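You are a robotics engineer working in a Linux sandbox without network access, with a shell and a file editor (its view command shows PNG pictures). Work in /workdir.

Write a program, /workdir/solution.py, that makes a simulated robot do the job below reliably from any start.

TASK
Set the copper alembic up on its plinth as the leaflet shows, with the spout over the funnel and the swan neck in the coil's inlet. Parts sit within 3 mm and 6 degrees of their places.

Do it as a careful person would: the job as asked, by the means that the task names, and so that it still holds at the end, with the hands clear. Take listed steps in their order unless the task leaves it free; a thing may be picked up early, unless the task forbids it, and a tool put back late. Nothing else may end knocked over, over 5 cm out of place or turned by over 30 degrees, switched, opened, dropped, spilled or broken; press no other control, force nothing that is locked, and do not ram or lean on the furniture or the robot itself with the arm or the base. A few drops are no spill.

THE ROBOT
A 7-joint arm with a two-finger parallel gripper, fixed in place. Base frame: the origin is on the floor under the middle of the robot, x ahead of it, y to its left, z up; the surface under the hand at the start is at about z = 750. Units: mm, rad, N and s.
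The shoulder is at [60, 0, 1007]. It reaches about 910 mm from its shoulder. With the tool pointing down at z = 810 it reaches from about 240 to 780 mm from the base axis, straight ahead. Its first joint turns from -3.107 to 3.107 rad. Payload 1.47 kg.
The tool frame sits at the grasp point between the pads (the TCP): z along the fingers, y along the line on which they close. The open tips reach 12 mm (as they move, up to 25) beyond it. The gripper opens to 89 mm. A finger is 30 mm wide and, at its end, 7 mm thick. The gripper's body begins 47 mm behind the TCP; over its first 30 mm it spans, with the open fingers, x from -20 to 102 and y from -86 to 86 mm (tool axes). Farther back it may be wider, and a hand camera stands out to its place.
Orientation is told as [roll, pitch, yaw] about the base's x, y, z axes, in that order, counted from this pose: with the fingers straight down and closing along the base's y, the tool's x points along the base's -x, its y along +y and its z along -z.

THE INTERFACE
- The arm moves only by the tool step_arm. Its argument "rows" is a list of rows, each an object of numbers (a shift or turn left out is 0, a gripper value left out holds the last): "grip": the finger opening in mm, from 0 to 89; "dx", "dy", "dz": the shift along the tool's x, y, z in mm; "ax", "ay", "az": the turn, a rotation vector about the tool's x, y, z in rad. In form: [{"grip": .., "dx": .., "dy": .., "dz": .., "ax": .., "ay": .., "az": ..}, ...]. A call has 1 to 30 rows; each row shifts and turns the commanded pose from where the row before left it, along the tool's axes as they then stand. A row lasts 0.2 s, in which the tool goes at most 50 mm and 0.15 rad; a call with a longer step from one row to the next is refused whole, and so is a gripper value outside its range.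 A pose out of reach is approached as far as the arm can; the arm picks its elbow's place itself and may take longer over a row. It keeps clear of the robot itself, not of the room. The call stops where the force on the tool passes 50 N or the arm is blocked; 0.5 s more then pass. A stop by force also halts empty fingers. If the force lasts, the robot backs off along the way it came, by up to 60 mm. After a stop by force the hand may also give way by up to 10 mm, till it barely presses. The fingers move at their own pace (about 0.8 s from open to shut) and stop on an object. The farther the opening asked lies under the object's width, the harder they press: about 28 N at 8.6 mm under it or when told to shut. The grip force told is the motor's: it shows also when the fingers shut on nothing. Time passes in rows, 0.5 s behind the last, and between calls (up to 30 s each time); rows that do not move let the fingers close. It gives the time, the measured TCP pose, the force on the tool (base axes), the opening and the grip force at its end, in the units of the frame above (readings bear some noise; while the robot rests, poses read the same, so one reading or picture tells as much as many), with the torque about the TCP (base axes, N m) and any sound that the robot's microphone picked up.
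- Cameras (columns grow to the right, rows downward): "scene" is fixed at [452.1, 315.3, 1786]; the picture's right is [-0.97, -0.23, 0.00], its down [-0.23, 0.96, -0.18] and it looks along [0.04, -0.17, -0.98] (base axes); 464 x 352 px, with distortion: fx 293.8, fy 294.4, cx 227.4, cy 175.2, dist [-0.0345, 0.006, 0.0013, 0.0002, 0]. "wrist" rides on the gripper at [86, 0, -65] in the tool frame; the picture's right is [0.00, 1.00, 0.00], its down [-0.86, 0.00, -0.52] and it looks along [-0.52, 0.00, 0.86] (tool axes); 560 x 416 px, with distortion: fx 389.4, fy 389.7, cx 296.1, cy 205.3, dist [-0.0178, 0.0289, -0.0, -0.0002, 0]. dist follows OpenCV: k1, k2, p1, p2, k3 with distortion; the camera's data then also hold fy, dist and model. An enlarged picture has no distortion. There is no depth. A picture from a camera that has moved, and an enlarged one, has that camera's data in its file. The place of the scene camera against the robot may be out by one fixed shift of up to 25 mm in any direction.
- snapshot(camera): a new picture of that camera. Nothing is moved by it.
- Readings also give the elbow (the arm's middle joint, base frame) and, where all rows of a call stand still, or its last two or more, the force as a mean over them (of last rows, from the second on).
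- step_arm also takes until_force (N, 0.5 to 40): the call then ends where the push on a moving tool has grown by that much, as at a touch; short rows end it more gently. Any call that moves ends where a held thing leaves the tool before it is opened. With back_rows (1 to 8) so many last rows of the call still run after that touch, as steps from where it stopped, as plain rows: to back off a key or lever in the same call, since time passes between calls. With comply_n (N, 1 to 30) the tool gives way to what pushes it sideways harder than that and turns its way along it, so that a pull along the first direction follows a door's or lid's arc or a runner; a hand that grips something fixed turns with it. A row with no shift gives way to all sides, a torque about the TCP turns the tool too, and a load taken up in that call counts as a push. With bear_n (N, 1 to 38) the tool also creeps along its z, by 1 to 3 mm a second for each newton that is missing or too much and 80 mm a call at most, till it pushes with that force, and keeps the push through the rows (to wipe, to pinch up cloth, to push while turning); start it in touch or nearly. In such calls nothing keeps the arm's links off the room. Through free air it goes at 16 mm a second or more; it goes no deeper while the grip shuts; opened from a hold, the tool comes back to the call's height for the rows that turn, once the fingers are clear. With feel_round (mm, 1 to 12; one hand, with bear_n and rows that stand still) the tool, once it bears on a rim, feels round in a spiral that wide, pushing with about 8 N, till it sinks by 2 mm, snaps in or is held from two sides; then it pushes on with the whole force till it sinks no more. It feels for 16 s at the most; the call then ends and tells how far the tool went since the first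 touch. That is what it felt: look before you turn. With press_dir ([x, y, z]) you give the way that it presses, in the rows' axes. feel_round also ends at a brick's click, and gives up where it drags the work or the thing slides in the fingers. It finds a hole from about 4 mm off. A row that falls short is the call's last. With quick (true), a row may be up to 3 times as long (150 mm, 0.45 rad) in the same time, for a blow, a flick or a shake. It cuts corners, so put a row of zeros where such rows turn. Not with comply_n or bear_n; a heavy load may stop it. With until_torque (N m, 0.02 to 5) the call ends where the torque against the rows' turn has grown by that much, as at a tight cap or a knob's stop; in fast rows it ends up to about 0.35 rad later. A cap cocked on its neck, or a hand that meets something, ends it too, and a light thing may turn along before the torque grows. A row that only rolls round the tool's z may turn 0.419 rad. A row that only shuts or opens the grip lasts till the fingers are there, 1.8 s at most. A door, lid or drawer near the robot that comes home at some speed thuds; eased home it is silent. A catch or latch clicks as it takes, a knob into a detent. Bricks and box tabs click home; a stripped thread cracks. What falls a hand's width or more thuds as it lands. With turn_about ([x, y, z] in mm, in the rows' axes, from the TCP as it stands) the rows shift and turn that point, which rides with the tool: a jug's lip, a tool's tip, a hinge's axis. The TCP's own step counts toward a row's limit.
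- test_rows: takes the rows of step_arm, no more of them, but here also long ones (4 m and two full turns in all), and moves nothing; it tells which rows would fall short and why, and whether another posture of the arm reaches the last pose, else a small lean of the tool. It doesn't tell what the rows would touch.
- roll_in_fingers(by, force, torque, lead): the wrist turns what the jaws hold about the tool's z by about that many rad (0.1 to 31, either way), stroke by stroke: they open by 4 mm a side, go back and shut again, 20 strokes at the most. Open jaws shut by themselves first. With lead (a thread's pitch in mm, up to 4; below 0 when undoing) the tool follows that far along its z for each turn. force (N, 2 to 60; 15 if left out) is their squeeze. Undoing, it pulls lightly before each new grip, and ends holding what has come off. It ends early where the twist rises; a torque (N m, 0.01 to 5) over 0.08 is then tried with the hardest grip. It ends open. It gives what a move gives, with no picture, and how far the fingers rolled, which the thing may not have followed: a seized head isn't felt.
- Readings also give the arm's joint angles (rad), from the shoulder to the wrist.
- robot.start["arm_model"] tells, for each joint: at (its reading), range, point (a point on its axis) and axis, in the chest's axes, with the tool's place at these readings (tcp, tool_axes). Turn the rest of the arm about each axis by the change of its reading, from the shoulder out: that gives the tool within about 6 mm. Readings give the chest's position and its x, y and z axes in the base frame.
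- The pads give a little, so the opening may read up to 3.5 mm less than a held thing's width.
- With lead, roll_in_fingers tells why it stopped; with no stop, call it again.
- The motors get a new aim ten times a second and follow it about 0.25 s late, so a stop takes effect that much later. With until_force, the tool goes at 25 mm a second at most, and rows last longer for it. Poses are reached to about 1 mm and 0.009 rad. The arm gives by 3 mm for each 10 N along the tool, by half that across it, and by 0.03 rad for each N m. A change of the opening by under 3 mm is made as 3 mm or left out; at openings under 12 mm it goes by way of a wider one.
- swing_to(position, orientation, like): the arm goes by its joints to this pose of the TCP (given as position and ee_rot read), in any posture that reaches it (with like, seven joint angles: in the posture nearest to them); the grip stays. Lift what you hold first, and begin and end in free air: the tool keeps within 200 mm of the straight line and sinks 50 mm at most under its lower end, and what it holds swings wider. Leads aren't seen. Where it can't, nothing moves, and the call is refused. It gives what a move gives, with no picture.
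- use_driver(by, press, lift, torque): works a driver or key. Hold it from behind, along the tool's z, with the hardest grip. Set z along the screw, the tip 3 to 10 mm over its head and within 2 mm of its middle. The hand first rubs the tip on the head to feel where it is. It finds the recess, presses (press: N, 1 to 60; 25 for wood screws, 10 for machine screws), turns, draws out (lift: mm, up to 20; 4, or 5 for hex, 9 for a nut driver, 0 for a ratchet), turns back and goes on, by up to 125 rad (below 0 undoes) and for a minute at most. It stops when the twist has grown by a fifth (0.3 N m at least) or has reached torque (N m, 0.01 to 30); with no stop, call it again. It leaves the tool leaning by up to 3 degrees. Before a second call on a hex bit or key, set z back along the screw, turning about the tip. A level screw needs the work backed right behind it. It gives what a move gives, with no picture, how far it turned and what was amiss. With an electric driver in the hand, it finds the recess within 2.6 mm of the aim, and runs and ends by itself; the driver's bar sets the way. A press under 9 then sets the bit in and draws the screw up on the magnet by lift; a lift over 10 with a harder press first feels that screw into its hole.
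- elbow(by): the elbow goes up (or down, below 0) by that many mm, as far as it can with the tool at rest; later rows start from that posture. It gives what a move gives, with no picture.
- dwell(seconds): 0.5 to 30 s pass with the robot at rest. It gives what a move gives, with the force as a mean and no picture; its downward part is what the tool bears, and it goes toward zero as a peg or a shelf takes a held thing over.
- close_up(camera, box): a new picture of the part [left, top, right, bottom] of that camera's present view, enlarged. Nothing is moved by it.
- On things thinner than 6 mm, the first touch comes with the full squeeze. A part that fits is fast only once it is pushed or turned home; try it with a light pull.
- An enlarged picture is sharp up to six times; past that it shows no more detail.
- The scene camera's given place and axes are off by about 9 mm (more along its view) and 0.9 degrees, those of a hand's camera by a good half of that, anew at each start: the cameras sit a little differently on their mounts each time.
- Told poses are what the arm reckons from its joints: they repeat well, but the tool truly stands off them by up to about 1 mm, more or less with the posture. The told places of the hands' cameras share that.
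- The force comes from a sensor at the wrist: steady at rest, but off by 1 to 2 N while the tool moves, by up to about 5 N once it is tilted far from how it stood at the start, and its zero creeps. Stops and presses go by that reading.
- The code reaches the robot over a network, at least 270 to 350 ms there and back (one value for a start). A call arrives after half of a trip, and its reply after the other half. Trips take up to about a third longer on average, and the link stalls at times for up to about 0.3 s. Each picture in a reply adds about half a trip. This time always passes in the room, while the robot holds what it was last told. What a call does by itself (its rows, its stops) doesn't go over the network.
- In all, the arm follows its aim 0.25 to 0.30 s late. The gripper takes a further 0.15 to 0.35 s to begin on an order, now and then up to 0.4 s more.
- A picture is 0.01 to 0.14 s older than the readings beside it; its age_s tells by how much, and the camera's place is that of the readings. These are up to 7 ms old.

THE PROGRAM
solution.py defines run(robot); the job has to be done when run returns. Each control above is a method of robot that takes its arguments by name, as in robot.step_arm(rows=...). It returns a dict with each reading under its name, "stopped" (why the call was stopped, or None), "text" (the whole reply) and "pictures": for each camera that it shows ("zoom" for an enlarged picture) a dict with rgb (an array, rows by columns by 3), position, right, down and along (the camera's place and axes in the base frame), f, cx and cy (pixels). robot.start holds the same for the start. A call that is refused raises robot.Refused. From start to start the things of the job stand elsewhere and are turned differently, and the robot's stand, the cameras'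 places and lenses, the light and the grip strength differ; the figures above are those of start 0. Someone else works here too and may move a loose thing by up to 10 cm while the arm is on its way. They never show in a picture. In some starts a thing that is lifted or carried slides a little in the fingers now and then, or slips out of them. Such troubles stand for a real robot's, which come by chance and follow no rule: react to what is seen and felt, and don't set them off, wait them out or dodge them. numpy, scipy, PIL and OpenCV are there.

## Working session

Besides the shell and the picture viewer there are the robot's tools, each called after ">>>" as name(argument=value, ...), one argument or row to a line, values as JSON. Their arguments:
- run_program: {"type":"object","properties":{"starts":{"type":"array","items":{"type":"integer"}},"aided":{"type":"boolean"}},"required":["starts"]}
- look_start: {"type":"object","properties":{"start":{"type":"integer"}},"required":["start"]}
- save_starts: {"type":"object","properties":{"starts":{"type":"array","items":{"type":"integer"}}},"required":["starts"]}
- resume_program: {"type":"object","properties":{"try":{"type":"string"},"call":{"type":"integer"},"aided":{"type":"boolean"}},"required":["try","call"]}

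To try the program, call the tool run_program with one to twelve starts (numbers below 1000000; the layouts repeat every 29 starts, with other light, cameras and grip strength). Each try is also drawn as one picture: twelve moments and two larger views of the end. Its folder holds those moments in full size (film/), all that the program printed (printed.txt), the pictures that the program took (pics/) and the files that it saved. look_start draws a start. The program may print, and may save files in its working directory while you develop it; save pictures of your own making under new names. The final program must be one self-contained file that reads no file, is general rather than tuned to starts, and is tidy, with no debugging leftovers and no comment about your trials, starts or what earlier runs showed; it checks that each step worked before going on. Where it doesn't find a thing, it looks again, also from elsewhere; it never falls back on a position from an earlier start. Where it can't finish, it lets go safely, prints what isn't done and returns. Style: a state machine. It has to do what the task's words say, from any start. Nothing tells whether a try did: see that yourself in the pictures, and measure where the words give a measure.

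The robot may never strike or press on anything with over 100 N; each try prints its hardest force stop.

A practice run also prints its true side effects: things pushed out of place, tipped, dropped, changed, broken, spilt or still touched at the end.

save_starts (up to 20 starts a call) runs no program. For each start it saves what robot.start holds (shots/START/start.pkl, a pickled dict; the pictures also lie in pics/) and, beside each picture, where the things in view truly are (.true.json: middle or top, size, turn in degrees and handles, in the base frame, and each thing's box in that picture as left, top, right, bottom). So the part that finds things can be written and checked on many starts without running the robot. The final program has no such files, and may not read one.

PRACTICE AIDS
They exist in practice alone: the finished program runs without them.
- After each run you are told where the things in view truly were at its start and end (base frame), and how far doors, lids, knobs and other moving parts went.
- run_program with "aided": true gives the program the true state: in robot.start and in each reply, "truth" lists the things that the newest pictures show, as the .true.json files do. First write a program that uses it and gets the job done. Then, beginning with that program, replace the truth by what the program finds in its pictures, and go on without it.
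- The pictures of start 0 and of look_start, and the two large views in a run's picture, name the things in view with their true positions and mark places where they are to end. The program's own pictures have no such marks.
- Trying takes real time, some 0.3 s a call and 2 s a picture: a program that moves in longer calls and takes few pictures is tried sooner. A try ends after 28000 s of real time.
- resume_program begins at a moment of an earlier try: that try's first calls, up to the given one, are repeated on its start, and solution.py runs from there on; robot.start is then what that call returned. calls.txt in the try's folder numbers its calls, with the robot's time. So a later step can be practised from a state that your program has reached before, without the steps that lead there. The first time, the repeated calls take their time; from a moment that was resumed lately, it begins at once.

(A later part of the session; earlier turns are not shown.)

```bash
cd /workdir; ls runs | grep 023; ls -la runs/023_start206 runs/023_start219 2>&1 | head -30; cat dev/sum.sh; sh dev/sum.sh 023 260 14
```

```text
023_start206
023_start208
023_start210
023_start213
023_start214
023_start216
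023_start219
023_start230
runs/023_start206:
total 204
drwxr-xr-x  4 agent agent   4096 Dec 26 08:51 .
drwxr-xr-x 70 agent agent   4096 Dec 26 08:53 ..
drwxr-xr-x  2 agent agent  20480 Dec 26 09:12 .link
-rw-r--r--  1 agent agent  40479 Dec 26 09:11 log.txt
drwxr-xr-x  2 agent agent  12288 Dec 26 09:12 pics
-rw-r--r--  1 agent agent      0 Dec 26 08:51 printed.txt
-rw-r--r--  1 agent agent 117011 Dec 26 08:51 solution.py

runs/023_start219:
total 200
drwxr-xr-x  4 agent agent   4096 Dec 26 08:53 .
drwxr-xr-x 70 agent agent   4096 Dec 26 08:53 ..
drwxr-xr-x  2 agent agent  20480 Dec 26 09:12 .link
-rw-r--r--  1 agent agent  34767 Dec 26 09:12 log.txt
drwxr-xr-x  2 agent agent  12288 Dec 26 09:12 pics
-rw-r--r--  1 agent agent      0 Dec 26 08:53 printed.txt
-rw-r--r--  1 agent agent 117011 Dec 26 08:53 solution.py
#!/bin/sh
# sh dev/sum.sh RUNNO
for d in /workdir/runs/$1_start*; do echo "== $(basename $d)"; grep "DROP\|MOVED\|SOUND\|PRINT\|SLID\|LOADERR\|FINAL\|STOP\|Error" $d/log.txt | grep -v "alembic is set" | cut -c1-${2:-190} | head -${3:-14}; done
== 023_start206
 589.1 #314    SLID coil in tool frame [-0.01  0.59  3.6 ] down=[-0.  0.  1.] gap 14.8 truth[603. -50. 975.] t0
 612.7 #324    SLID coil in tool frame [ 0.05 -0.14  3.37] down=[0.01 0.   1.  ] gap 14.8 truth[603. -50. 899.] t0
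 612.7 #324    LOADERR coil e(tool)[ 0.71 -0.28 -2.87] tilt mine 0.7 true 0
 652.4 #346    LOADERR swan neck e(tool)[ 0.36 -1.89  0.34] tilt mine 1.4 true 6
 658.3 #348    SLID swan neck in tool frame [ 0.83  2.32 -0.3 ] down=[-0.01 -0.23  0.97] gap 7.9 truth[ 607.   23. 1005.] t8
 658.3 #348    LOADERR swan neck e(tool)[-1.27 -4.18  0.32] tilt mine 0.4 true 8
 662.0 #350    LOADERR swan neck e(tool)[-0.97 -4.77  0.34] tilt mine 0.3 true 9
 675.3 #358    SLID swan neck in tool frame [1.75 1.38 1.45] down=[-0.02 -0.24  0.97] gap 7.9 truth[610.  26. 968.] t13
 675.3 #358    LOADERR swan neck e(tool)[-3.03 -6.1  -1.21] tilt mine 0.7 true 13
 705.6 #374    LOADERR swan neck e(tool)[-0.89 -3.71 -2.17] tilt mine 14.3 true 21
 708.4 #376    LOADERR swan neck e(tool)[-0.37 -3.57 -0.98] tilt mine 0.5 true 7
 711.5 #378    LOADERR swan neck e(tool)[-0.28 -3.55 -0.86] tilt mine 0.5 true 7
 721.3 #383    MOVED column [603.  90. 903.] y-6.0 t0 -> [606.  91. 903.] y-6.0 t1 (last seen 712) tcp[ 600.8   38.5 1018.9]
 721.3 #383    MOVED helmet [604.  90. 949.] y5.0 t0 -> [607.  92. 949.] y5.0 t1 (last seen 712) tcp[ 600.8   38.5 1018.9]
== 023_start208
 145.5 #68    STOP time_s: 145.5
 145.5 #68    PRINT grasp: the arm stopped: stopped in row 5: the held thing left the tool; the commanded pose is now the measured one
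 145.5 #68    PRINT The stove ring is not where it was.
 230.9 #117    STOP time_s: 230.9
 230.9 #117    PRINT grasp: the arm stopped: stopped in row 5: the held thing left the tool; the commanded pose is now the measured one
 230.9 #117    PRINT The boiler is not where it was.
 652.8 #368    SLID bucket in tool frame [ 0.22  2.03 -0.78] down=[0. 0. 1.] gap 55.2 truth[554. -66. 914.] t0
 789.6 #431    LOADERR swan neck e(tool)[-0.12  0.93  1.04] tilt mine 2.4 true 5
 795.7 #433    LOADERR swan neck e(tool)[0.18 1.42 0.83] tilt mine 0.8 true 3
 799.3 #435    LOADERR swan neck e(tool)[-0.03  1.37  1.16] tilt mine 0.1 true 3
 812.8 #442    LOADERR swan neck e(tool)[-0.16  1.7   0.53] tilt mine 0.4 true 3
 965.6 #515 FINAL burn 1.5 stov 1.0/0 boil 1.1 colu 1.0 siev 1.1 helm 1.4 pede 0.1 phia 1.0 funn 0.0 buck 1.1/1 coil 1.0/1 swan 2.5/-1 ther 1.5/1
== 023_start210
  96.4 #38    MOVED burner [585.  35. 779.] y96.0 t0 -> [605. 125. 779.] y110.0 t0 (last seen 89) tcp[585.9  35.2 836.3]
  96.4 #38    PRINT grasp: things have changed round the burner
 746.0 #374    STOP time_s: 746.0
 746.0 #374    PRINT grasp: the arm stopped: stopped in row 5: the held thing left the tool; the commanded pose is now the measured one
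 746.0 #374    PRINT The swan neck is not where it was.
 755.5 #379    MOVED swan neck [ 779. -198.  801.] y-90.0 t0 -> [ 814. -155.  774.] y-86.0 t126 (last seen 737) tcp[ 631.5   92.  1091.8]
 919.8 #432    SLID swan neck in tool frame [-1.37  1.06  1.41] down=[0.11 0.97 0.22] gap 8.1 truth[ 705.   71. 1002.] t5
 919.8 #432    LOADERR swan neck e(tool)[ 1.28 -2.16 -1.06] tilt mine 1.3 true 5
 924.2 #434    LOADERR swan neck e(tool)[ 1.92 -2.01 -1.31] tilt mine 0.2 true 4
 936.8 #440    SLID swan neck in tool frame [ 0.06 -0.95 -1.79] down=[0.1  0.97 0.24] gap 8.4 truth[705.  73. 970.] t5
 936.8 #440    LOADERR swan neck e(tool)[ 1.12 -0.34 -0.45] tilt mine 1.1 true 5
 976.9 #459    LOADERR swan neck e(tool)[-0.84 -0.94  0.14] tilt mine 19.3 true 22
 981.3 #461    LOADERR swan neck e(tool)[-0.71 -1.23 -0.53] tilt mine 0.5 true 3
 984.0 #463    LOADERR swan neck e(tool)[-0.81 -1.64 -0.51] tilt mine 0.6 true 3
== 023_start213
 709.4 #356    LOADERR swan neck e(tool)[-0.61 -2.26  0.92] tilt mine 1.8 true 5
 715.4 #358    LOADERR swan neck e(tool)[-1.12 -2.07  1.23] tilt mine 0.3 true 4
 719.2 #360    LOADERR swan neck e(tool)[-1.52 -1.8   1.04] tilt mine 0.2 true 4
 730.6 #367    SLID swan neck in tool frame [-1.98  3.59 -0.14] down=[ 0.   -0.22  0.98] gap 8.0 truth[608. 121. 975.] t10
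 730.6 #367    LOADERR swan neck e(tool)[ 0.79 -5.39  1.33] tilt mine 0.5 true 10
 733.1 #369    LOADERR swan neck e(tool)[ 0.82 -5.97  2.08] tilt mine 0.2 true 9
 746.7 #377    SLID swan neck in tool frame [2.67 0.62 1.53] down=[-0.01 -0.22  0.98] gap 8.0 truth[612. 122. 971.] t12
 746.7 #377    LOADERR swan neck e(tool)[-2.43 -6.52  0.37] tilt mine 0.4 true 12
 761.0 #385    PRINT The swan neck is not where it was.
 811.8 #409    MOVED bucket [604.  33. 885.] y-89.0 t0 -> [607.  32. 885.] y-90.0 t2 (last seen 802) tcp[ 601.7  142.8 1023.8]
 811.8 #409    MOVED coil [604.  50. 899.] y-90.0 t0 -> [608.  49. 899.] y-90.0 t2 (last seen 802) tcp[ 601.7  142.8 1023.8]
 811.8 #409    SLID swan neck in tool frame [-0.61  2.89  0.62] down=[ 0.34 -0.22  0.91] gap 8.4 truth[609. 122. 975.] t7
 811.8 #409    LOADERR swan neck e(tool)[ 0.34 -4.27  0.2 ] tilt mine 1.0 true 7
 814.8 #411    MOVED bucket [607.  32. 885.] y-90.0 t2 -> [604.  33. 885.] y-90.0 t0 (last seen 812) tcp[ 601.2  141.8 1036.8]
== 023_start214
 871.4 #433 FINAL burn 1.5 stov 1.0/0 boil 0.5 colu 1.0 siev 0.5 helm 2.4 pede 1.0 phia 1.0 funn 1.4 buck 1.5/0 coil 2.0/2 swan 3.4/-1 ther 2.7/1
== 023_start216
 208.8 #102    LOADERR stove ring e(tool)[ 0.05 -2.25  0.  ] tilt mine 0.2 true 0
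 255.9 #130    SLID boiler in tool frame [-1.01  2.04 -0.19] down=[0.17 0.01 0.98] gap 48.3 truth[553. 140. 882.] t0
 566.9 #292    SLID funnel in tool frame [ 1.26 -0.17 -2.81] down=[0.34 0.   0.94] gap 31.3 truth[555. -58. 868.] t2
 566.9 #292    LOADERR funnel e(tool)[-1.52 -1.02  1.25] tilt mine 1.3 true 2
 578.0 #298    LOADERR funnel e(tool)[-1.13 -1.63  1.05] tilt mine 0.2 true 1
 613.1 #318    LOADERR bucket e(tool)[-1.01 -2.25 -0.13] tilt mine 0.3 true 0
 759.7 #386    LOADERR swan neck e(tool)[1.13 1.09 0.51] tilt mine 5.0 true 7
 765.3 #388    LOADERR swan neck e(tool)[1.49 0.04 0.28] tilt mine 0.4 true 3
 782.2 #397    LOADERR swan neck e(tool)[1.4  1.65 0.33] tilt mine 0.2 true 3
 814.9 #413    LOADERR swan neck e(tool)[ 1.4  -3.38  0.63] tilt mine 0.7 true 6
 818.4 #415    LOADERR swan neck e(tool)[ 1.05 -2.98 -0.11] tilt mine 0.5 true 6
 822.3 #417    LOADERR swan neck e(tool)[ 1.06 -3.41  0.68] tilt mine 0.3 true 6
 837.0 #424    SLID swan neck in tool frame [-0.8   2.87  0.71] down=[ 0.   -0.25  0.97] gap 8.1 truth[561.  73. 975.] t12
 837.0 #424    LOADERR swan neck e(tool)[ 1.59 -6.22 -0.01] tilt mine 0.7 true 12
== 023_start219
 696.2 #358    LOADERR swan neck e(tool)[-0.46 -0.68 -0.53] tilt mine 1.6 true 5
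 700.6 #360    LOADERR swan neck e(tool)[-0.27 -1.83 -0.73] tilt mine 0.5 true 4
 703.8 #362    LOADERR swan neck e(tool)[-0.26 -1.67 -0.53] tilt mine 0.5 true 4
 713.7 #367    MOVED bucket [ 654. -117.  885.] y-90.0 t0 -> [ 659. -119.  885.] y-91.0 t3 (last seen 704) tcp[ 649.8  -10.9 1024.9]
 713.7 #367    MOVED coil [654. -99. 899.] y-89.0 t0 -> [ 660. -101.  900.] y-90.0 t3 (last seen 704) tcp[ 649.8  -10.9 1024.9]
 713.7 #367    SLID swan neck in tool frame [-1.63  4.21 -0.12] down=[-0.   -0.22  0.97] gap 8.1 truth[660. -28. 975.] t11
 713.7 #367    LOADERR swan neck e(tool)[ 1.39 -6.08 -0.28] tilt mine 0.7 true 11
 718.4 #370    MOVED bucket [ 659. -119.  885.] y-91.0 t3 -> [ 654. -117.  885.] y-91.0 t0 (last seen 714) tcp[ 641.   -11.5 1065.6]
 718.4 #370    MOVED coil [ 660. -101.  900.] y-90.0 t3 -> [655. -99. 899.] y-90.0 t0 (last seen 714) tcp[ 641.   -11.5 1065.6]
== 023_start230
 422.5 #215    STOP time_s: 422.5
 422.5 #215    PRINT carry: the arm stopped: stopped in row 6: the held thing left the tool; the commanded pose is now the measured one
 422.5 #215    PRINT The pedestal is not where it was.
 813.5 #427    LOADERR swan neck e(tool)[-0.1  -1.84 -0.39] tilt mine 1.8 true 6
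 820.3 #429    SLID swan neck in tool frame [-0.7   2.05  0.6 ] down=[-0.01 -0.21  0.98] gap 8.1 truth[ 377.  408. 1003.] t6
 820.3 #429    LOADERR swan neck e(tool)[-0.47 -3.74 -1.26] tilt mine 1.2 true 6
 824.6 #431    LOADERR swan neck e(tool)[-1.27 -3.85 -0.85] tilt mine 0.2 true 7
 832.0 #434    LOADERR swan neck e(tool)[-1.23 -5.57 -0.7 ] tilt mine 0.3 true 9
 834.8 #436    LOADERR swan neck e(tool)[-0.48 -5.03 -0.75] tilt mine 0.3 true 9
 850.2 #444    SLID swan neck in tool frame [2.11 1.89 1.06] down=[-0.05 -0.21  0.98] gap 8.1 truth[378. 414. 968.] t12
 850.2 #444    LOADERR swan neck e(tool)[-2.99 -6.84 -1.95] tilt mine 1.1 true 12
 881.5 #458    PRINT grasp: the swan neck is not in the fingers
 893.0 #464    MOVED swan neck [375. 413. 962.] y-45.0 t18 -> [377. 412. 959.] y-46.0 t26 (last seen 875) tcp[ 354.1  410.4 1070.8]
 915.1 #473    STOP time_s: 915.1
```

```bash
cd /workdir; tail -n 8 runs/023_start206/log.txt | cut -c1-220; echo; tail -n 8 runs/023_start219/log.txt | cut -c1-220; ls -la --time-style=full-iso runs/023_start*/log.txt; cat src/c_kit.py
```

```text
 721.3 #383 RELEASE swan neck
 723.7 #384    grip 19.6 gap 19.4 force 0.1 f[-0.7  0.6  0.7] dz -0.2 q[ 0.07  0.03  0.01  1.93 -0.01  0.94 -1.48]
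 726.2 #385 CHECK swan neck
 726.2 #386    MOVED helmet [607.  92. 949.] y5.0 t1 -> [604.  91. 949.] y5.0 t0 (last seen 721) tcp[ 590.2   37.9 1056. ]
 726.2 #386    fit209 group 12 v[126] sup 0.38 n 1871 d[-0.01  0.25  0.24] r-0.13 sd[0.1  0.19 0.3 ]
 726.2 #386    fit210 check           swan neck   v[126] sup 0.15 n  315 d[-0.58  0.24 -0.03] r[-0.02 -0.07 -0.34]
 726.2 #386    placed off[ 0.01 -0.12 -0.05] misfit[1.51 0.92 1.21] truth[607.  27. 960.] y-91.0 t27 err[-4.78 -4.37  5.66] myyaw-91 mytilt1
 726.2 #386 INSPECT swan neck

 713.7 #367    fit180 look_at_load    swan neck   v[117] sup 0.47 n  178 d[ 0.31 -0.27  0.25] r[-0.01 -0.43 -0.2 ]
 713.7 #367    SLID swan neck in tool frame [-1.63  4.21 -0.12] down=[-0.   -0.22  0.97] gap 8.1 truth[660. -28. 975.] t11
 713.7 #367    LOADERR swan neck e(tool)[ 1.39 -6.08 -0.28] tilt mine 0.7 true 11
 713.7 #367 RELEASE swan neck
 715.9 #368    grip 19.6 gap 19.6 force 0.1 f[-0.6 -0.8  0.2] dz 0.1 q[-0.07  0.21  0.06  1.67 -0.01  1.04 -1.59]
 718.4 #369 CHECK swan neck
 718.4 #370    MOVED bucket [ 659. -119.  885.] y-91.0 t3 -> [ 654. -117.  885.] y-91.0 t0 (last seen 714) tcp[ 641.   -11.5 1065.6]
 718.4 #370    MOVED coil [ 660. -101.  900.] y-90.0 t3 -> [655. -99. 899.] y-90.0 t0 (last seen 714) tcp[ 641.   -11.5 1065.6]
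-rw-r--r-- 1 agent agent 40479 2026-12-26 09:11:55.531139015 +0000 runs/023_start206/log.txt
-rw-r--r-- 1 agent agent 51970 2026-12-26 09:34:00.847187454 +0000 runs/023_start208/log.txt
-rw-r--r-- 1 agent agent 56547 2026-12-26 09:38:48.519197969 +0000 runs/023_start210/log.txt
-rw-r--r-- 1 agent agent 62824 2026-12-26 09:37:37.095195358 +0000 runs/023_start213/log.txt
-rw-r--r-- 1 agent agent 43261 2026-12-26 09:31:22.639181672 +0000 runs/023_start214/log.txt
-rw-r--r-- 1 agent agent 60305 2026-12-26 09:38:45.231197848 +0000 runs/023_start216/log.txt
-rw-r--r-- 1 agent agent 34767 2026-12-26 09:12:50.395141020 +0000 runs/023_start219/log.txt
-rw-r--r-- 1 agent agent 83172 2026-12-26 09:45:24.115212427 +0000 runs/023_start230/log.txt
# ------------------------------------------------------------------- the kit
# A part's frame has its origin in the middle of its foot and z up its axis.
# The plinth's frame lies in its top: x runs from the still towards the phial,
# y away from the front. All sizes are those of the kit itself.

COPPER, BRASS, IRON, STEEL, AMBER, WALNUT, BEECH, PAPER, MAT, TABLE = range(10)
MAT_Z, TABLE_Z = -14.0, -23.0
STILL_X, COOLER_X, PHIAL_X = -90.0, 50.0, 108.0
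ROUND = 24


def hoop(inner, outer, low, high):
    return [(inner, low), (outer, low), (outer, high), (inner, high)]


def holder(x, y, bore, radius, height):
    return Lathe([(0, 0), (radius, 0), (radius, height), (bore, height), (bore, 1), (0, 1)],
                 BEECH, shift(x, y, MAT_Z))


WORM = np.array([*(21.56 * heading(k * np.pi / 8) + (6.15 + 0.471 * k) * Z for k in range(81)),
                 (18.8, 9, 42.9), (7.4, 8.7, 48.8), (0.8, 1, 48.2), (0, 0, 52)])
SPOKE = Tube(WORM[81:83], 1.5, COPPER).skin(1.0)
SPOUT = Shape(Tube([(27, 0, 21.8), (52, 0, 20), (56, 0, 18.5), (58, 0, 14), (58, 0, 5)], 2.75, BRASS))
DIAL = shift(0, 0, 31) @ turn(np.pi / 2 * X)
RINGS = Shape(*(Lathe(hoop(bore, bore + 2.8, 0, height), BRASS, shift(x, 0, 0)) for x, bore, height in (
    (STILL_X, 20.8, 4.9), (STILL_X, 29.7, 5.85), (COOLER_X, 20.8, 5.85), (PHIAL_X, 16.75, 5.8))), grain=2.0)
PLINTH = Shape(Box((-139.6, -49.6, MAT_Z + 1), (139.6, 49.6, -1), WALNUT), *RINGS.solids)
HOLDERS = Shape(holder(104.5, -160, 5.0, 11, 15.7), holder(300, -45, 2.95, 9, 15.7),
                holder(180, 75, 6.5, 12, 55.8), holder(320, 75, 5.5, 11.5, 11.6))
BOARD = Shape(Box((-370, -215, TABLE_Z), (370, 120, MAT_Z), BEECH), grain=40.0)
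MAT_SHEET = Shape(Box((-361.5, -206.5, MAT_Z - 0.1), (361.5, 111.5, MAT_Z), MAT), grain=40.0)
LEAFLET = Shape(Box((-210, -1, 0), (210, 1, 323), PAPER, turn(-0.61 * X)), grain=12.0)
BENCH = Shape(Box((-640, -600, TABLE_Z), (-435, -127, 132)), grain=10.0)
UNSEEN = Shape(Box((-450, -300, 0), (450, 300, 75)),
               Box((-150, 0, 0), (450, 1, 340), frame=shift(0, 125, TABLE_Z) @ turn(-0.6 * X)), grain=30.0)


@dataclass
class Grip:
    """Where the pads take a part: a line of contact and the width across it.

    The pads can close from as many sides as are given, counted from across. Spare grips serve when others fail.
    """
    middle: tuple
    half: float
    width: float
    line: tuple = (0, 0, 1)
    across: tuple = (0, 1, 0)
    sides: int = ROUND
    cost: float = 0.0
    spare: bool = False


@dataclass
class Part:
    """A part and its seat on the plinth.

    sink is how deep it fits into what bears it, and covers how much of the
    way down before that leads over another part. It looks the same at folds
    even turns about its axis. holder lists its seats in its holder on the
    board; stands tells whether it stands safely without one. A faint part
    mirrors what is round it, so that its edges show less.
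    """
    name: str
    shape: Shape
    grips: list
    seat: np.ndarray
    sink: float
    bearers: tuple = ()
    covers: float = 0.0
    folds: int = ROUND
    flat: bool = False
    stands: bool = True
    faint: bool = False
    holder: np.ndarray = ()

    def alike(self, place):
        """The poses in which the part looks just as it does in this one."""
        return place @ spins(self.folds)

    @property
    def colours(self):
        colours = {solid.colour for solid in self.shape.solids}
        return sorted(colours | {PAPER} if AMBER in colours else colours)


PARTS = {part.name: part for part in (
    Part("burner", Shape(Lathe(
        [(0, 0), (18.3, 0), (19.9, 1.3), (19.9, 20), (7, 27), (7, 34), (3, 34), (2.5, 41), (0, 41)], BRASS)),
        [Grip((0, 0, 13.5), 6.5, 40)], shift(STILL_X, 0, 0), 5),
    Part("stove ring", Shape(
        Lathe([(25.9, 0), (28.2, 0), (28.95, 0.9), (28.95, 11.9), (25.9, 11.9)], IRON),
        Lathe(hoop(25.9, 28.95, 40.25, 51.7), IRON),
        *(Box((26.25, -4, 12), (28.75, 4, 40), IRON, turned) for turned in spins(6))),
        [Grip((0, 0, 46), 6, 58)], shift(STILL_X, 0, 0), 6, covers=35, folds=6),
    Part("boiler", Shape(Lathe(
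        [(0, 0), (23.8, 0), (25.4, 1.3), (25.4, 4.9), (32.7, 4.9), (39.8, 12.7), (42.5, 24), (41.1, 36.4),
         (33.1, 46.8), (23.95, 53.1), (23.95, 65), (24.95, 66), (23.95, 67), (21.3, 67), (21.3, 52), (0, 52)],
        COPPER)),
        [Grip((0, 0, 61), 6, 49), Grip((0, 0, 2.6), 2.3, 51, spare=True)], shift(STILL_X, 0, 47), 5, ("stove ring",)),
    Part("column", Shape(Lathe(
        [(18.3, 0), (20.2, 0), (20.2, 7.7), (24.97, 7.7), (24.97, 10.5), (23.97, 11.6), (23.97, 46),
         (24.97, 46.9), (23.97, 47.9), (21.3, 47.9), (21.3, 10), (18.3, 10)], COPPER)),
        [Grip((0, 0, 37), 11, 49)], shift(STILL_X, 0, 106), 8, ("boiler",)),
    Part("sieve", Shape(Lathe(
        [(0, 0), (19.6, 0), (20.65, 1.2), (20.65, 2.95), (2.95, 2.95), (2.95, 42), (6, 42), (6, 53), (4, 55),
         (0, 55)], STEEL)),
        [Grip((0, 0, 47.5), 5.5, 12), Grip((0, 0, 27), 12, 5.9, spare=True)], shift(STILL_X, 0, 116), 38, ("column",),
        faint=True),
    Part("helmet", Shape(Lathe(
        [(17, 0), (19.8, 0), (20.7, 1), (20.7, 6.8), (23.9, 6.8), (27.9, 14.3), (28.95, 23.3), (25, 34.8),
         (15.85, 44), (9.45, 51), (9, 60), (6.05, 60), (6.05, 42), (17, 25)], COPPER)),
        [Grip((0, 0, 56), 4, 18, cost=0.3), Grip((0, 0, 22), 6, 57)], shift(STILL_X, 0, 147), 7, ("column",),
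        covers=17),
    Part("pedestal", Shape(Lathe(
        [(0, 0), (19, 0), (19.9, 1), (19.9, 7), (6.85, 13), (6.85, 72), (24.85, 78), (24.85, 85.7),
         (20.6, 85.7), (20.6, 81), (0, 81)], IRON)),
        [Grip((0, 0, 82), 4, 50), Grip((0, 0, 50), 15, 14, cost=0.3)], shift(COOLER_X, 0, 0), 6),
    Part("phial", Shape(Lathe(
        [(0, 0), (14.4, 0), (16, 1.3), (16, 32), (8.47, 37.8), (8.47, 51.5), (8, 52), (5.3, 52), (5.3, 35),
         (0, 35)], AMBER, stripes=[(16, 8.8), (16, 27.9)])),
        [Grip((0, 0, 24), 8, 32), Grip((0, 0, 45.5), 6, 17, cost=0.2)], shift(PHIAL_X, 0, 0), 6),
    Part("funnel", Shape(Lathe(
        [(0, 0), (3, 0), (4.48, 2.2), (4.48, 12), (8, 12), (8, 14), (7, 14), (16, 26), (16, 34), (14.4, 34),
         (14.4, 27), (4, 14.5), (0, 14.5)], STEEL)),
        [Grip((0, 0, 30), 4, 32), Grip((0, 0, 7), 5, 9, spare=True)], shift(PHIAL_X, 0, 40), 12, ("phial",),
        stands=False, faint=True, holder=[shift(104.5, -160, MAT_Z + 4)]),
    Part("bucket", Shape(
        Lathe([(0, 0), (18.8, 0), (20.1, 1), (20.1, 5.1), (27.85, 5.1), (27.85, 60.2), (28.75, 61), (27.85, 62),
               (25.2, 62), (25.2, 8), (0, 8)], COPPER),
        *SPOUT.solids),
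        [Grip((0, 0, 51), 11, 56, across=heading(np.pi / 12), sides=12), Grip((0, 0, 51), 11, 56, spare=True),
         Grip((0, 0, 17), 11, 56, spare=True)], shift(COOLER_X, 0, 81), 5, ("pedestal",), folds=1),
    Part("coil", Shape(
        Lathe([(18.3, 0), (23.1, 0), (24.3, 0.9), (24.3, 3), (18.3, 3)], COPPER),
        Lathe([(0, 51.4), (4.2, 51.4), (7.96, 58.5), (7.96, 73.5), (7.4, 74), (5.5, 74), (5.5, 62), (0, 62)],
              BRASS),
        Tube(WORM, 2.85, COPPER)),
        [Grip((0, 0, 67), 7, 16, across=heading(np.pi / 8), sides=8), Grip((0, 0, 67), 7, 16, spare=True),
         Grip((0, 0, 22), 20, 48.6, spare=True)], shift(COOLER_X, 0, 89), 54, ("bucket",), folds=1, faint=True),
    Part("swan neck", Shape(
        Lathe([(0, 46), (4, 46), (5.4, 48), (5.4, 56), (9, 56), (9, 79.8), (3.4, 79.8), (3.4, 65), (0, 65)], BRASS),
        Tube([(8, 0, 68), (50, 0, 79.7), (100, 0, 68), (132.3, 0, 49), (140, 0, 36.6), (140, 0, 0)], 3.8, COPPER)),
        [Grip((52, 0, 77.7), 14, 7.6, line=(1, 0, 0)), Grip((80, 0, 72.7), 14, 7.6, line=(50, 0, -11.7), spare=True),
         Grip((116, 0, 58.6), 14, 7.6, line=(32.3, 0, -19), spare=True), Grip((140, 0, 17), 15, 7.6, spare=True)],
        shift(STILL_X, 0, 151), 12, ("helmet", "coil"),
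        folds=1, flat=True, stands=False, holder=shift(180, 75, MAT_Z) @ spins(18, -Z)[:6]),
    Part("thermometer", Shape(
        Lathe([(0, 0), (1.4, 0), (2.48, 1.9), (2.48, 13), (5, 13), (5, 19), (0, 19)], STEEL),
        Lathe([(0, -6), (13.96, -6), (13.96, 6), (13, 6), (13, 6.3), (0, 6.3)], STEEL, DIAL)),
        [Grip((0, 0, 31), 6, 28, line=Y, across=X, sides=2), Grip((0, 0, 33), 10, 12, sides=2),
         Grip((0, 0, 31), 6, 28, line=Y, across=X, spare=True), Grip((0, 0, 7.5), 5, 5, across=X, sides=2, spare=True)],
        shift(STILL_X, 0, 218), 13, ("swan neck",),
        folds=1, flat=True, stands=False, faint=True, holder=shift(300, -45, MAT_Z + 3) @ spins(18)),
)}
```

```bash
cd /workdir; cat src/j_planning.py src/k_scene.py
```

```text
# ------------------------------------------------------------ planning grasps

BACK_OFF, LIFT, SLACK, GROUND_ROOM, TRANSFER_COST = 42.0, 25.0, 12.0, 0.7, 2.5


def blindness(part, tool, width):
    """How little the hand's camera would show of the worst slide of a part between the pads."""
    eye = apply(tool, CAMERA[:3, 3])
    rows = part.shape.edges(eye, 3.0)
    points = apply(inverse(tool), rows[:, :3])
    sight = apply(inverse(CAMERA), points)
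    shown = (np.abs(sight[:, :2]) < sight[:, 2:] * (0.65, 0.5)).all(1) & ~hand(width).hides(points, CAMERA[:3, 3])
    across = unit(np.cross(rows[:, 3:6], rows[:, :3] - eye)) @ tool[:3, :3]
    slopes = np.c_[across[:, [0, 2]], np.cross(points, across)[:, 1] / part.shape.radius][shown]
    edge_on = part.flat * max(0, 1 - abs(eye[1]) / 40)
    return 0.3 / (0.3 + np.linalg.eigvalsh(slopes.T @ slopes)[0]) + 0.6 * edge_on


class Holds:
    """Ways to hold a part: tool poses in its frame, with their widths and costs.

    Holds that differ only by a small shift are of one kind.
    """

    def __init__(self, part, ways, least_room=2.0):
        self.part, self.least_room, self.sure = part, least_room, set()
        self.tools, self.widths, self.costs, kinds = map(np.array, zip(*sorted(ways, key=lambda way: way[2])))
        _, self.typical, self.kinds = np.unique(kinds, axis=0, return_index=True, return_inverse=True)

    def confirm(self, k):
        """Reckon a hold's cost with the part's whole shape; tell whether that was done before."""
        if k in self.sure:
            return True
        self.sure.add(k)
        points, width = apply(inverse(self.tools[k]), self.part.shape.fine_skin), self.widths[k]
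        if not hand(width + 1.5).room(points) or any(hand(width + SLACK).room(points + back * Z) < 3.5
                                                     for back in (0, 12, 24, 36)):
            self.costs[k] = np.inf
        else:
            self.costs[k] += blindness(self.part, self.tools[k], width)
        return False


@cache
def all_holds(name, spare):
    """A part's holds; those with a long line of contact in the middle of the pads cost least."""
    part, ways = PARTS[name], []
    for number, grip in enumerate(grip for grip in part.grips if spare or not grip.spare):
        line, across, tip = unit(grip.line), unit(grip.across), fingertip(grip.width)
        contact = grip.middle + np.outer(np.linspace(-grip.half, grip.half, 41), line)
        square = pose(grip.middle, np.c_[np.cross(line, across), across, -line])
        turns = spins(grip.sides, line, grip.middle)[:ROUND // part.folds]
        for (k, lean), depth, aside in itertools.product(enumerate(spins(36, Y)), (0, 2.7, 6, 9, 13, 18), (0, -6, 6, -11, 11)):
            tool = square @ lean @ shift(aside, 0, depth - tip)
            x, _, z = apply(inverse(tool), contact).T
            length = 2 * grip.half * np.mean((np.abs(x) < 13.5) & (z < tip - 1.5) & (z > tip - 30))
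            if length > 3:
                cost = grip.cost + 5 / min(length, 16) + 0.015 * abs(aside) + 0.01 * abs(depth - 9)
                ways += [(spun, grip.width, cost + 0.4 * (1 + spun[2, 2]), (number, k, m)) for m, spun in enumerate(turns @ tool)]
    return Holds(part, ways)


def squeeze(room):
    return 3 / np.clip(room, 0.1, 12)


class Rest:
    """A pose at which a part rests, and what each hold costs there: a guess at first, till it is confirmed.

    The part fits sink mm deep into what bears it, and is free rise mm above its rest.
    From an unsteady rest it sinks into a final one when it is let go.
    """

    def __init__(self, holds, place, space, sink=0.0, rise=0.0, final=None):
        self.holds, self.sink, self.rise, self.final = holds, sink, rise, final or self
        self.places, self.sure, self.wide = holds.part.alike(place), set(), space
        tools = self.places @ holds.tools[holds.typical, None]
        strains, which = np.full(tools.shape[:2], np.inf), tools[..., 2, 2] < 0.1
        strains[which] = self.strain(tools[which], -0.1)[0]
        lowest = np.array([(hand(width + SLACK).corners @ spun[:, 2, :3].T).min(0)
                           for width, spun in zip(holds.widths[holds.typical], tools)])
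        skin = apply(place, holds.part.shape.skin)
        room = holds.tools[:, :, 3] @ self.places[:, 2].T + lowest[holds.kinds] - (skin[:, 2] - space.above_ground(skin)).min()
        self.costs = np.where(room > GROUND_ROOM, strains[holds.kinds] + squeeze(room), np.inf)
        self.best, self.risk = self.costs.min(1), 1.5 * np.linalg.norm(turn_between(place, self.final.places[0]))

    @cached_property
    def space(self):
        return self.wide.around(apply(self.places[0], self.holds.part.grips[0].middle))

    def stations(self, tool):
        """The tool at the part, backed off from it, and with the part lifted."""
        return np.stack([tool, tool @ shift(0, 0, -BACK_OFF), raised(tool, self.rise + LIFT)], -3)

    def strain(self, tools, least):
        """What it costs the arm to work at tool poses, and where its joints are then."""
        joints, room, links = solve_arm(self.stations(tools))
        room = room.reshape(-1, 3).min(1)
        return np.where(room > least, np.maximum(0, 0.5 - room) + np.abs(joints[::3, [4, 6]]) @ (0.15, 0.05), np.inf), links

    def spun(self, k):
        """Of the poses that are all the same to the part, the best for a hold."""
        return self.places[self.costs[k].argmin()]

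    def cost(self, tool, width):
        there, back, up = self.stations(tool)
        least, space, room = self.holds.least_room, self.space, np.inf
        for station, gap, spare in ((there, width + SLACK, 0), (there, width, 0), (back, width + SLACK, 4), (up, width, 2),
                                    ((there + back) / 2, width + SLACK, 0)):
            room = min(room, space.hand_room(station, gap) - spare)
            if room <= least:
                return np.inf
        strain, links = self.strain(tool, 0.03)
        room = min(room, min(map(space.arm_room, links)) - 5)
        ground = space.above_ground(apply(there, np.r_[hand(width).corners[:8], hand(width + SLACK).corners])).min()
        return strain[0] + squeeze(min(room, ground)) if room > least and ground > GROUND_ROOM else np.inf

    def confirm(self, k):
        """Reckon a hold's cost with all that stands round it; tell whether that was done before."""
        at = k, self.costs[k].argmin()
        if at in self.sure:
            return True
        self.sure.add(at)
        self.costs[at] = self.cost(self.spun(k) @ self.holds.tools[k], self.holds.widths[k])
        self.best[k] = self.costs[k].min()
        return False


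@dataclass
class Transfer:
    """The first move of a plan: a hold, the part's pose before and after, and the whole plan's cost."""
    hold: np.ndarray
    width: float
    source: np.ndarray
    lift: float
    target: np.ndarray
    goal: Rest
    cost: float


def first_transfer(rests, direct=True):
    """The first step of the best way to bring a part from the first rest to the second, by way of any others."""
    holds = rests[0].holds

    def through(a, b):
        return TRANSFER_COST + holds.costs + rests[a].final.best + rests[b].best + rests[b].risk

    def measure(a, b):
        while True:
            costs = through(a, b)
            k = costs.argmin()
            if costs[k] == np.inf or (holds.confirm(k) and rests[a].final.confirm(k) and rests[b].confirm(k)):
                chosen[a, b] = k
                return costs[k]

    chosen, nodes = {}, range(len(rests))
    lengths = np.array([[through(a, b).min() for b in nodes] for a in nodes])
    if not direct:
        lengths[0, 1] = np.inf
    way = shortest_way(lengths, measure)
    if not way:
        return None
    k, goal = chosen[way[0]], rests[way[0][1]]
    source = rests[0].places[0]
    spin = inverse(source) @ rests[0].spun(k)
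    return Transfer(spin @ holds.tools[k], holds.widths[k], source, rests[0].rise + LIFT, goal.spun(k) @ inverse(spin), goal,
                    sum(lengths[pair] for pair in way))


def cheapest(rests):
    """The rest at which a part is best put down with its only hold, or None."""
    while rests:
        rest = min(rests, key=lambda option: option.best[0] + option.risk)
        if rest.best[0] == np.inf:
            return None
        if rest.confirm(0):
            return rest
# ------------------------------------------------------------------ the scene

HOLDER_DEPTH, PLAY, EASY_COST = 12.0, 0.3, 6.0


def rocked(shape, place):
    """The turn in which a shape comes to rest on level ground: onto its lowest side close by."""
    sides = ConvexHull(apply(pose(axes=place[:3, :3]), shape.fine_skin - shape.skin.mean(0))).equations
    down = sides[np.argmax(sides[:, 3] - 1000 * np.maximum(0, sides[:, 2] + 0.8)), :3]
    return turn(aligning(down, -Z)) @ pose(axes=place[:3, :3])


def tipped(shape):
    """Turns about the rim of a round shape's foot from which it safely falls back upright."""
    foot = shape.skin[shape.skin[:, 2] < 0.3, 0].max()
    return [turn(0.55 * np.arctan2(foot, 1.1 * shape.skin[:, 2].mean()) * spun[:3, 1], foot * spun[:3, 0]) for spun in spins(8)]


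def nearest_alike(part, seat, place):
    return max(part.alike(seat), key=lambda alike: (alike * place)[:3, :3].sum())


def misfit(part, place, seat):
    """How far a part stands from a seat: sideways, in height and in angle."""
    away = apply(place, part.shape.middle) - apply(seat, part.shape.middle)
    angle = (angle_between(place[:3, 2], seat[:3, 2]) if part.folds == ROUND
             else np.linalg.norm(turn_between(place, nearest_alike(part, seat, place))))
    return np.hypot(*away[:2]), abs(away[2]), angle


class Scene:
    """Where the board, the plinth, the leaflet and the parts were last seen."""

    def __init__(self, board, plinth):
        self.board, self.plinth, self.leaflet, self.places = board, plinth, None, {}

    def seat(self, part):
        return self.plinth @ part.seat

    def seated(self, part):
        return part.name in self.places and np.less(misfit(part, self.places[part.name], self.seat(part)),
                                                    (3.0, 2.2, 0.08)).all()

    def near_seat(self, part, place):
        return np.less(misfit(part, place, self.seat(part))[:2], (12, part.sink + 12)).all()

    def to_do(self):
        return [part for part in PARTS.values() if not self.seated(part)]

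    def things(self, without=None):
        leaflet = (UNSEEN, self.board) if self.leaflet is None else (LEAFLET, self.leaflet)
        return [leaflet, (PLINTH, self.plinth), (HOLDERS, self.board),
                *((PARTS[name].shape, place) for name, place in self.places.items() if PARTS[name] is not without)]

    def space(self, without=None):
        return Space(self.board, self.things(without))

    def register(self, views, without):
        """Move the plinth and all that is on it to where the pictures show it and the seated parts."""
        things = [(PLINTH, self.plinth), *((part.shape, self.places[part.name]) for part in PARTS.values()
                                           if part is not without and self.seated(part))]
        motion = fit_group(views, things, self.seat(without)[:3, 3], self.things(without)[3:])[0]
        self.places.update({name: motion @ place for name, place in self.places.items() if self.near_seat(PARTS[name], place)})
        self.plinth = motion @ self.plinth

    def borne(self, part):
        """The motion that takes a part's seat to where its bearers stand, less what their play can make up."""
        wanted, found = [], []
        for bearer in map(PARTS.get, part.bearers):
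            mouth = bearer.shape.skin[:, 2].max() * Z
            wanted.append(apply(self.seat(bearer), mouth))
            away = (apply(self.places[bearer.name], mouth) - wanted[-1]) * (1, 1, 0)
            found.append(wanted[-1] + unit(away) * max(0, np.linalg.norm(away) - PLAY))
        motion = pose(found[0] - wanted[0]) if found else np.eye(4)
        if len(found) > 1:
            motion = motion @ turn(aligning(*((b - a) * (1, 1, 0) for a, b in (wanted, found))), wanted[0])
            motion = pose((found[1] - apply(motion, wanted[1])) * (0.25, 0.25, 0)) @ motion
        return motion

    def when_due(self, part):
        """The scene as it will be when it is a part's turn."""
        later = copy.deepcopy(self)
        for earlier in itertools.takewhile(lambda other: other is not part, self.to_do()):
            later.places[earlier.name] = self.seat(earlier)
        return later

    def source(self, holds):
        part, place = holds.part, self.places[holds.part.name]
        rise = part.sink + part.covers if self.near_seat(part, place) else HOLDER_DEPTH
        return Rest(holds, place, self.space(part), rise=rise)

    def destination(self, holds):
        part = holds.part
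        return Rest(holds, self.seat(part), self.space(part), part.sink, part.sink + part.covers)

    def free_spots(self, part, space, count):
        """Roomy spots on the mat, within easy reach and not far from a part."""
        spots = ground_grid(self.board, (-300, -150), (300, 70), 15, MAT_Z).reshape(-1, 3)
        room = cKDTree(space.cloud[len(space.rim):, :2]).query(spots[:, :2])[0] - min(part.shape.radius, 50)
        far = (0.12 * np.abs(np.hypot(*spots[:, :2].T) - 480)
               + 0.04 * np.linalg.norm(spots - self.places[part.name][:3, 3], axis=1))
        merit = np.where(room > 12, np.minimum(room, 70) - far, -np.inf)
        for _ in range(count):
            if merit.max() > -np.inf:
                best = spots[merit.argmax()]
                merit[np.linalg.norm(spots - best, axis=1) < 120] = -np.inf
                yield best

    def stages(self, holds, space):
        """Rests at which a part can be put down to be taken in another way."""
        def laid(spot, turned, final=None):
            return Rest(holds, settled(self.board, part.shape, pose(spot - apply(turned, part.shape.middle)) @ turned),
                        space, final=final)

        part, rests = holds.part, []
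        lying = pose(axes=self.places[part.name][:3, :3])
        lying = turn(-1.65 * Y) if lying[2, 2] < -0.8 else lying
        steady = rocked(part.shape, lying)
        for spot in self.free_spots(part, space, 2):
            upright = [laid(spot, spun) for spun in spins(1 if part.folds > 1 else 8) if part.stands]
            rests += upright
            if steady[2, 2] < 0.8:
                rests += [laid(spot, spun @ lying, laid(spot, spun @ steady)) for spun in spins(8)]
                rests += [Rest(holds, settled(self.board, part.shape, rest.places[0] @ tip), space, final=rest)
                          for rest in upright if part.folds > 1 for tip in tipped(part.shape)]
        rests += [Rest(holds, self.board @ seat, space, HOLDER_DEPTH, HOLDER_DEPTH) for seat in part.holder]
        return [rest for rest in rests if space.load_room(part.shape, raised(rest.places[0], rest.rise + 6)) > 4]

    def plan(self, part):
        """The next transfer that brings a part towards its seat, or None."""
        for spare in (False, True):
            holds = all_holds(part.name, spare)
            ends = [self.source(holds), self.destination(holds)]
            transfer = first_transfer(ends)
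            if transfer is None or transfer.cost > EASY_COST:
                transfer = first_transfer(ends + self.stages(holds, self.space(part)))
            if transfer:
                return transfer

    def blocker(self, part):
        """A loose part without which a part could be taken, or None."""
        for other in self.to_do():
            if other is not part and other.name in self.places:
                cleared = copy.deepcopy(self)
                if np.linalg.norm((cleared.places.pop(other.name) - self.places[part.name])[:3, 3]) < 170 and cleared.plan(part):
                    return other

    def plan_ahead(self, part):
        """A transfer that puts a part aside now, to where it can be reached when it is due, or None."""
        holds, later = all_holds(part.name, False), self.when_due(part)
        space = Space(self.board, self.things(part) + later.things(part))
        return first_transfer([self.source(holds), later.destination(holds), *self.stages(holds, space)], direct=False)

    def landing(self, part, transfer, hold, elsewhere):
        """A transfer for a part that is in the hand: to its former target or else to a spare rest; or None."""
        holds, space = Holds(part, [(hold, transfer.width, 0.0, (0,))], least_room=1.0), self.space(part)
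        former = Rest(holds, transfer.target, space, transfer.goal.sink, transfer.goal.rise)
        goal = not elsewhere and cheapest([former]) or cheapest(self.stages(holds, space))
        return goal and replace(transfer, hold=hold, target=goal.spun(0), goal=goal)
```

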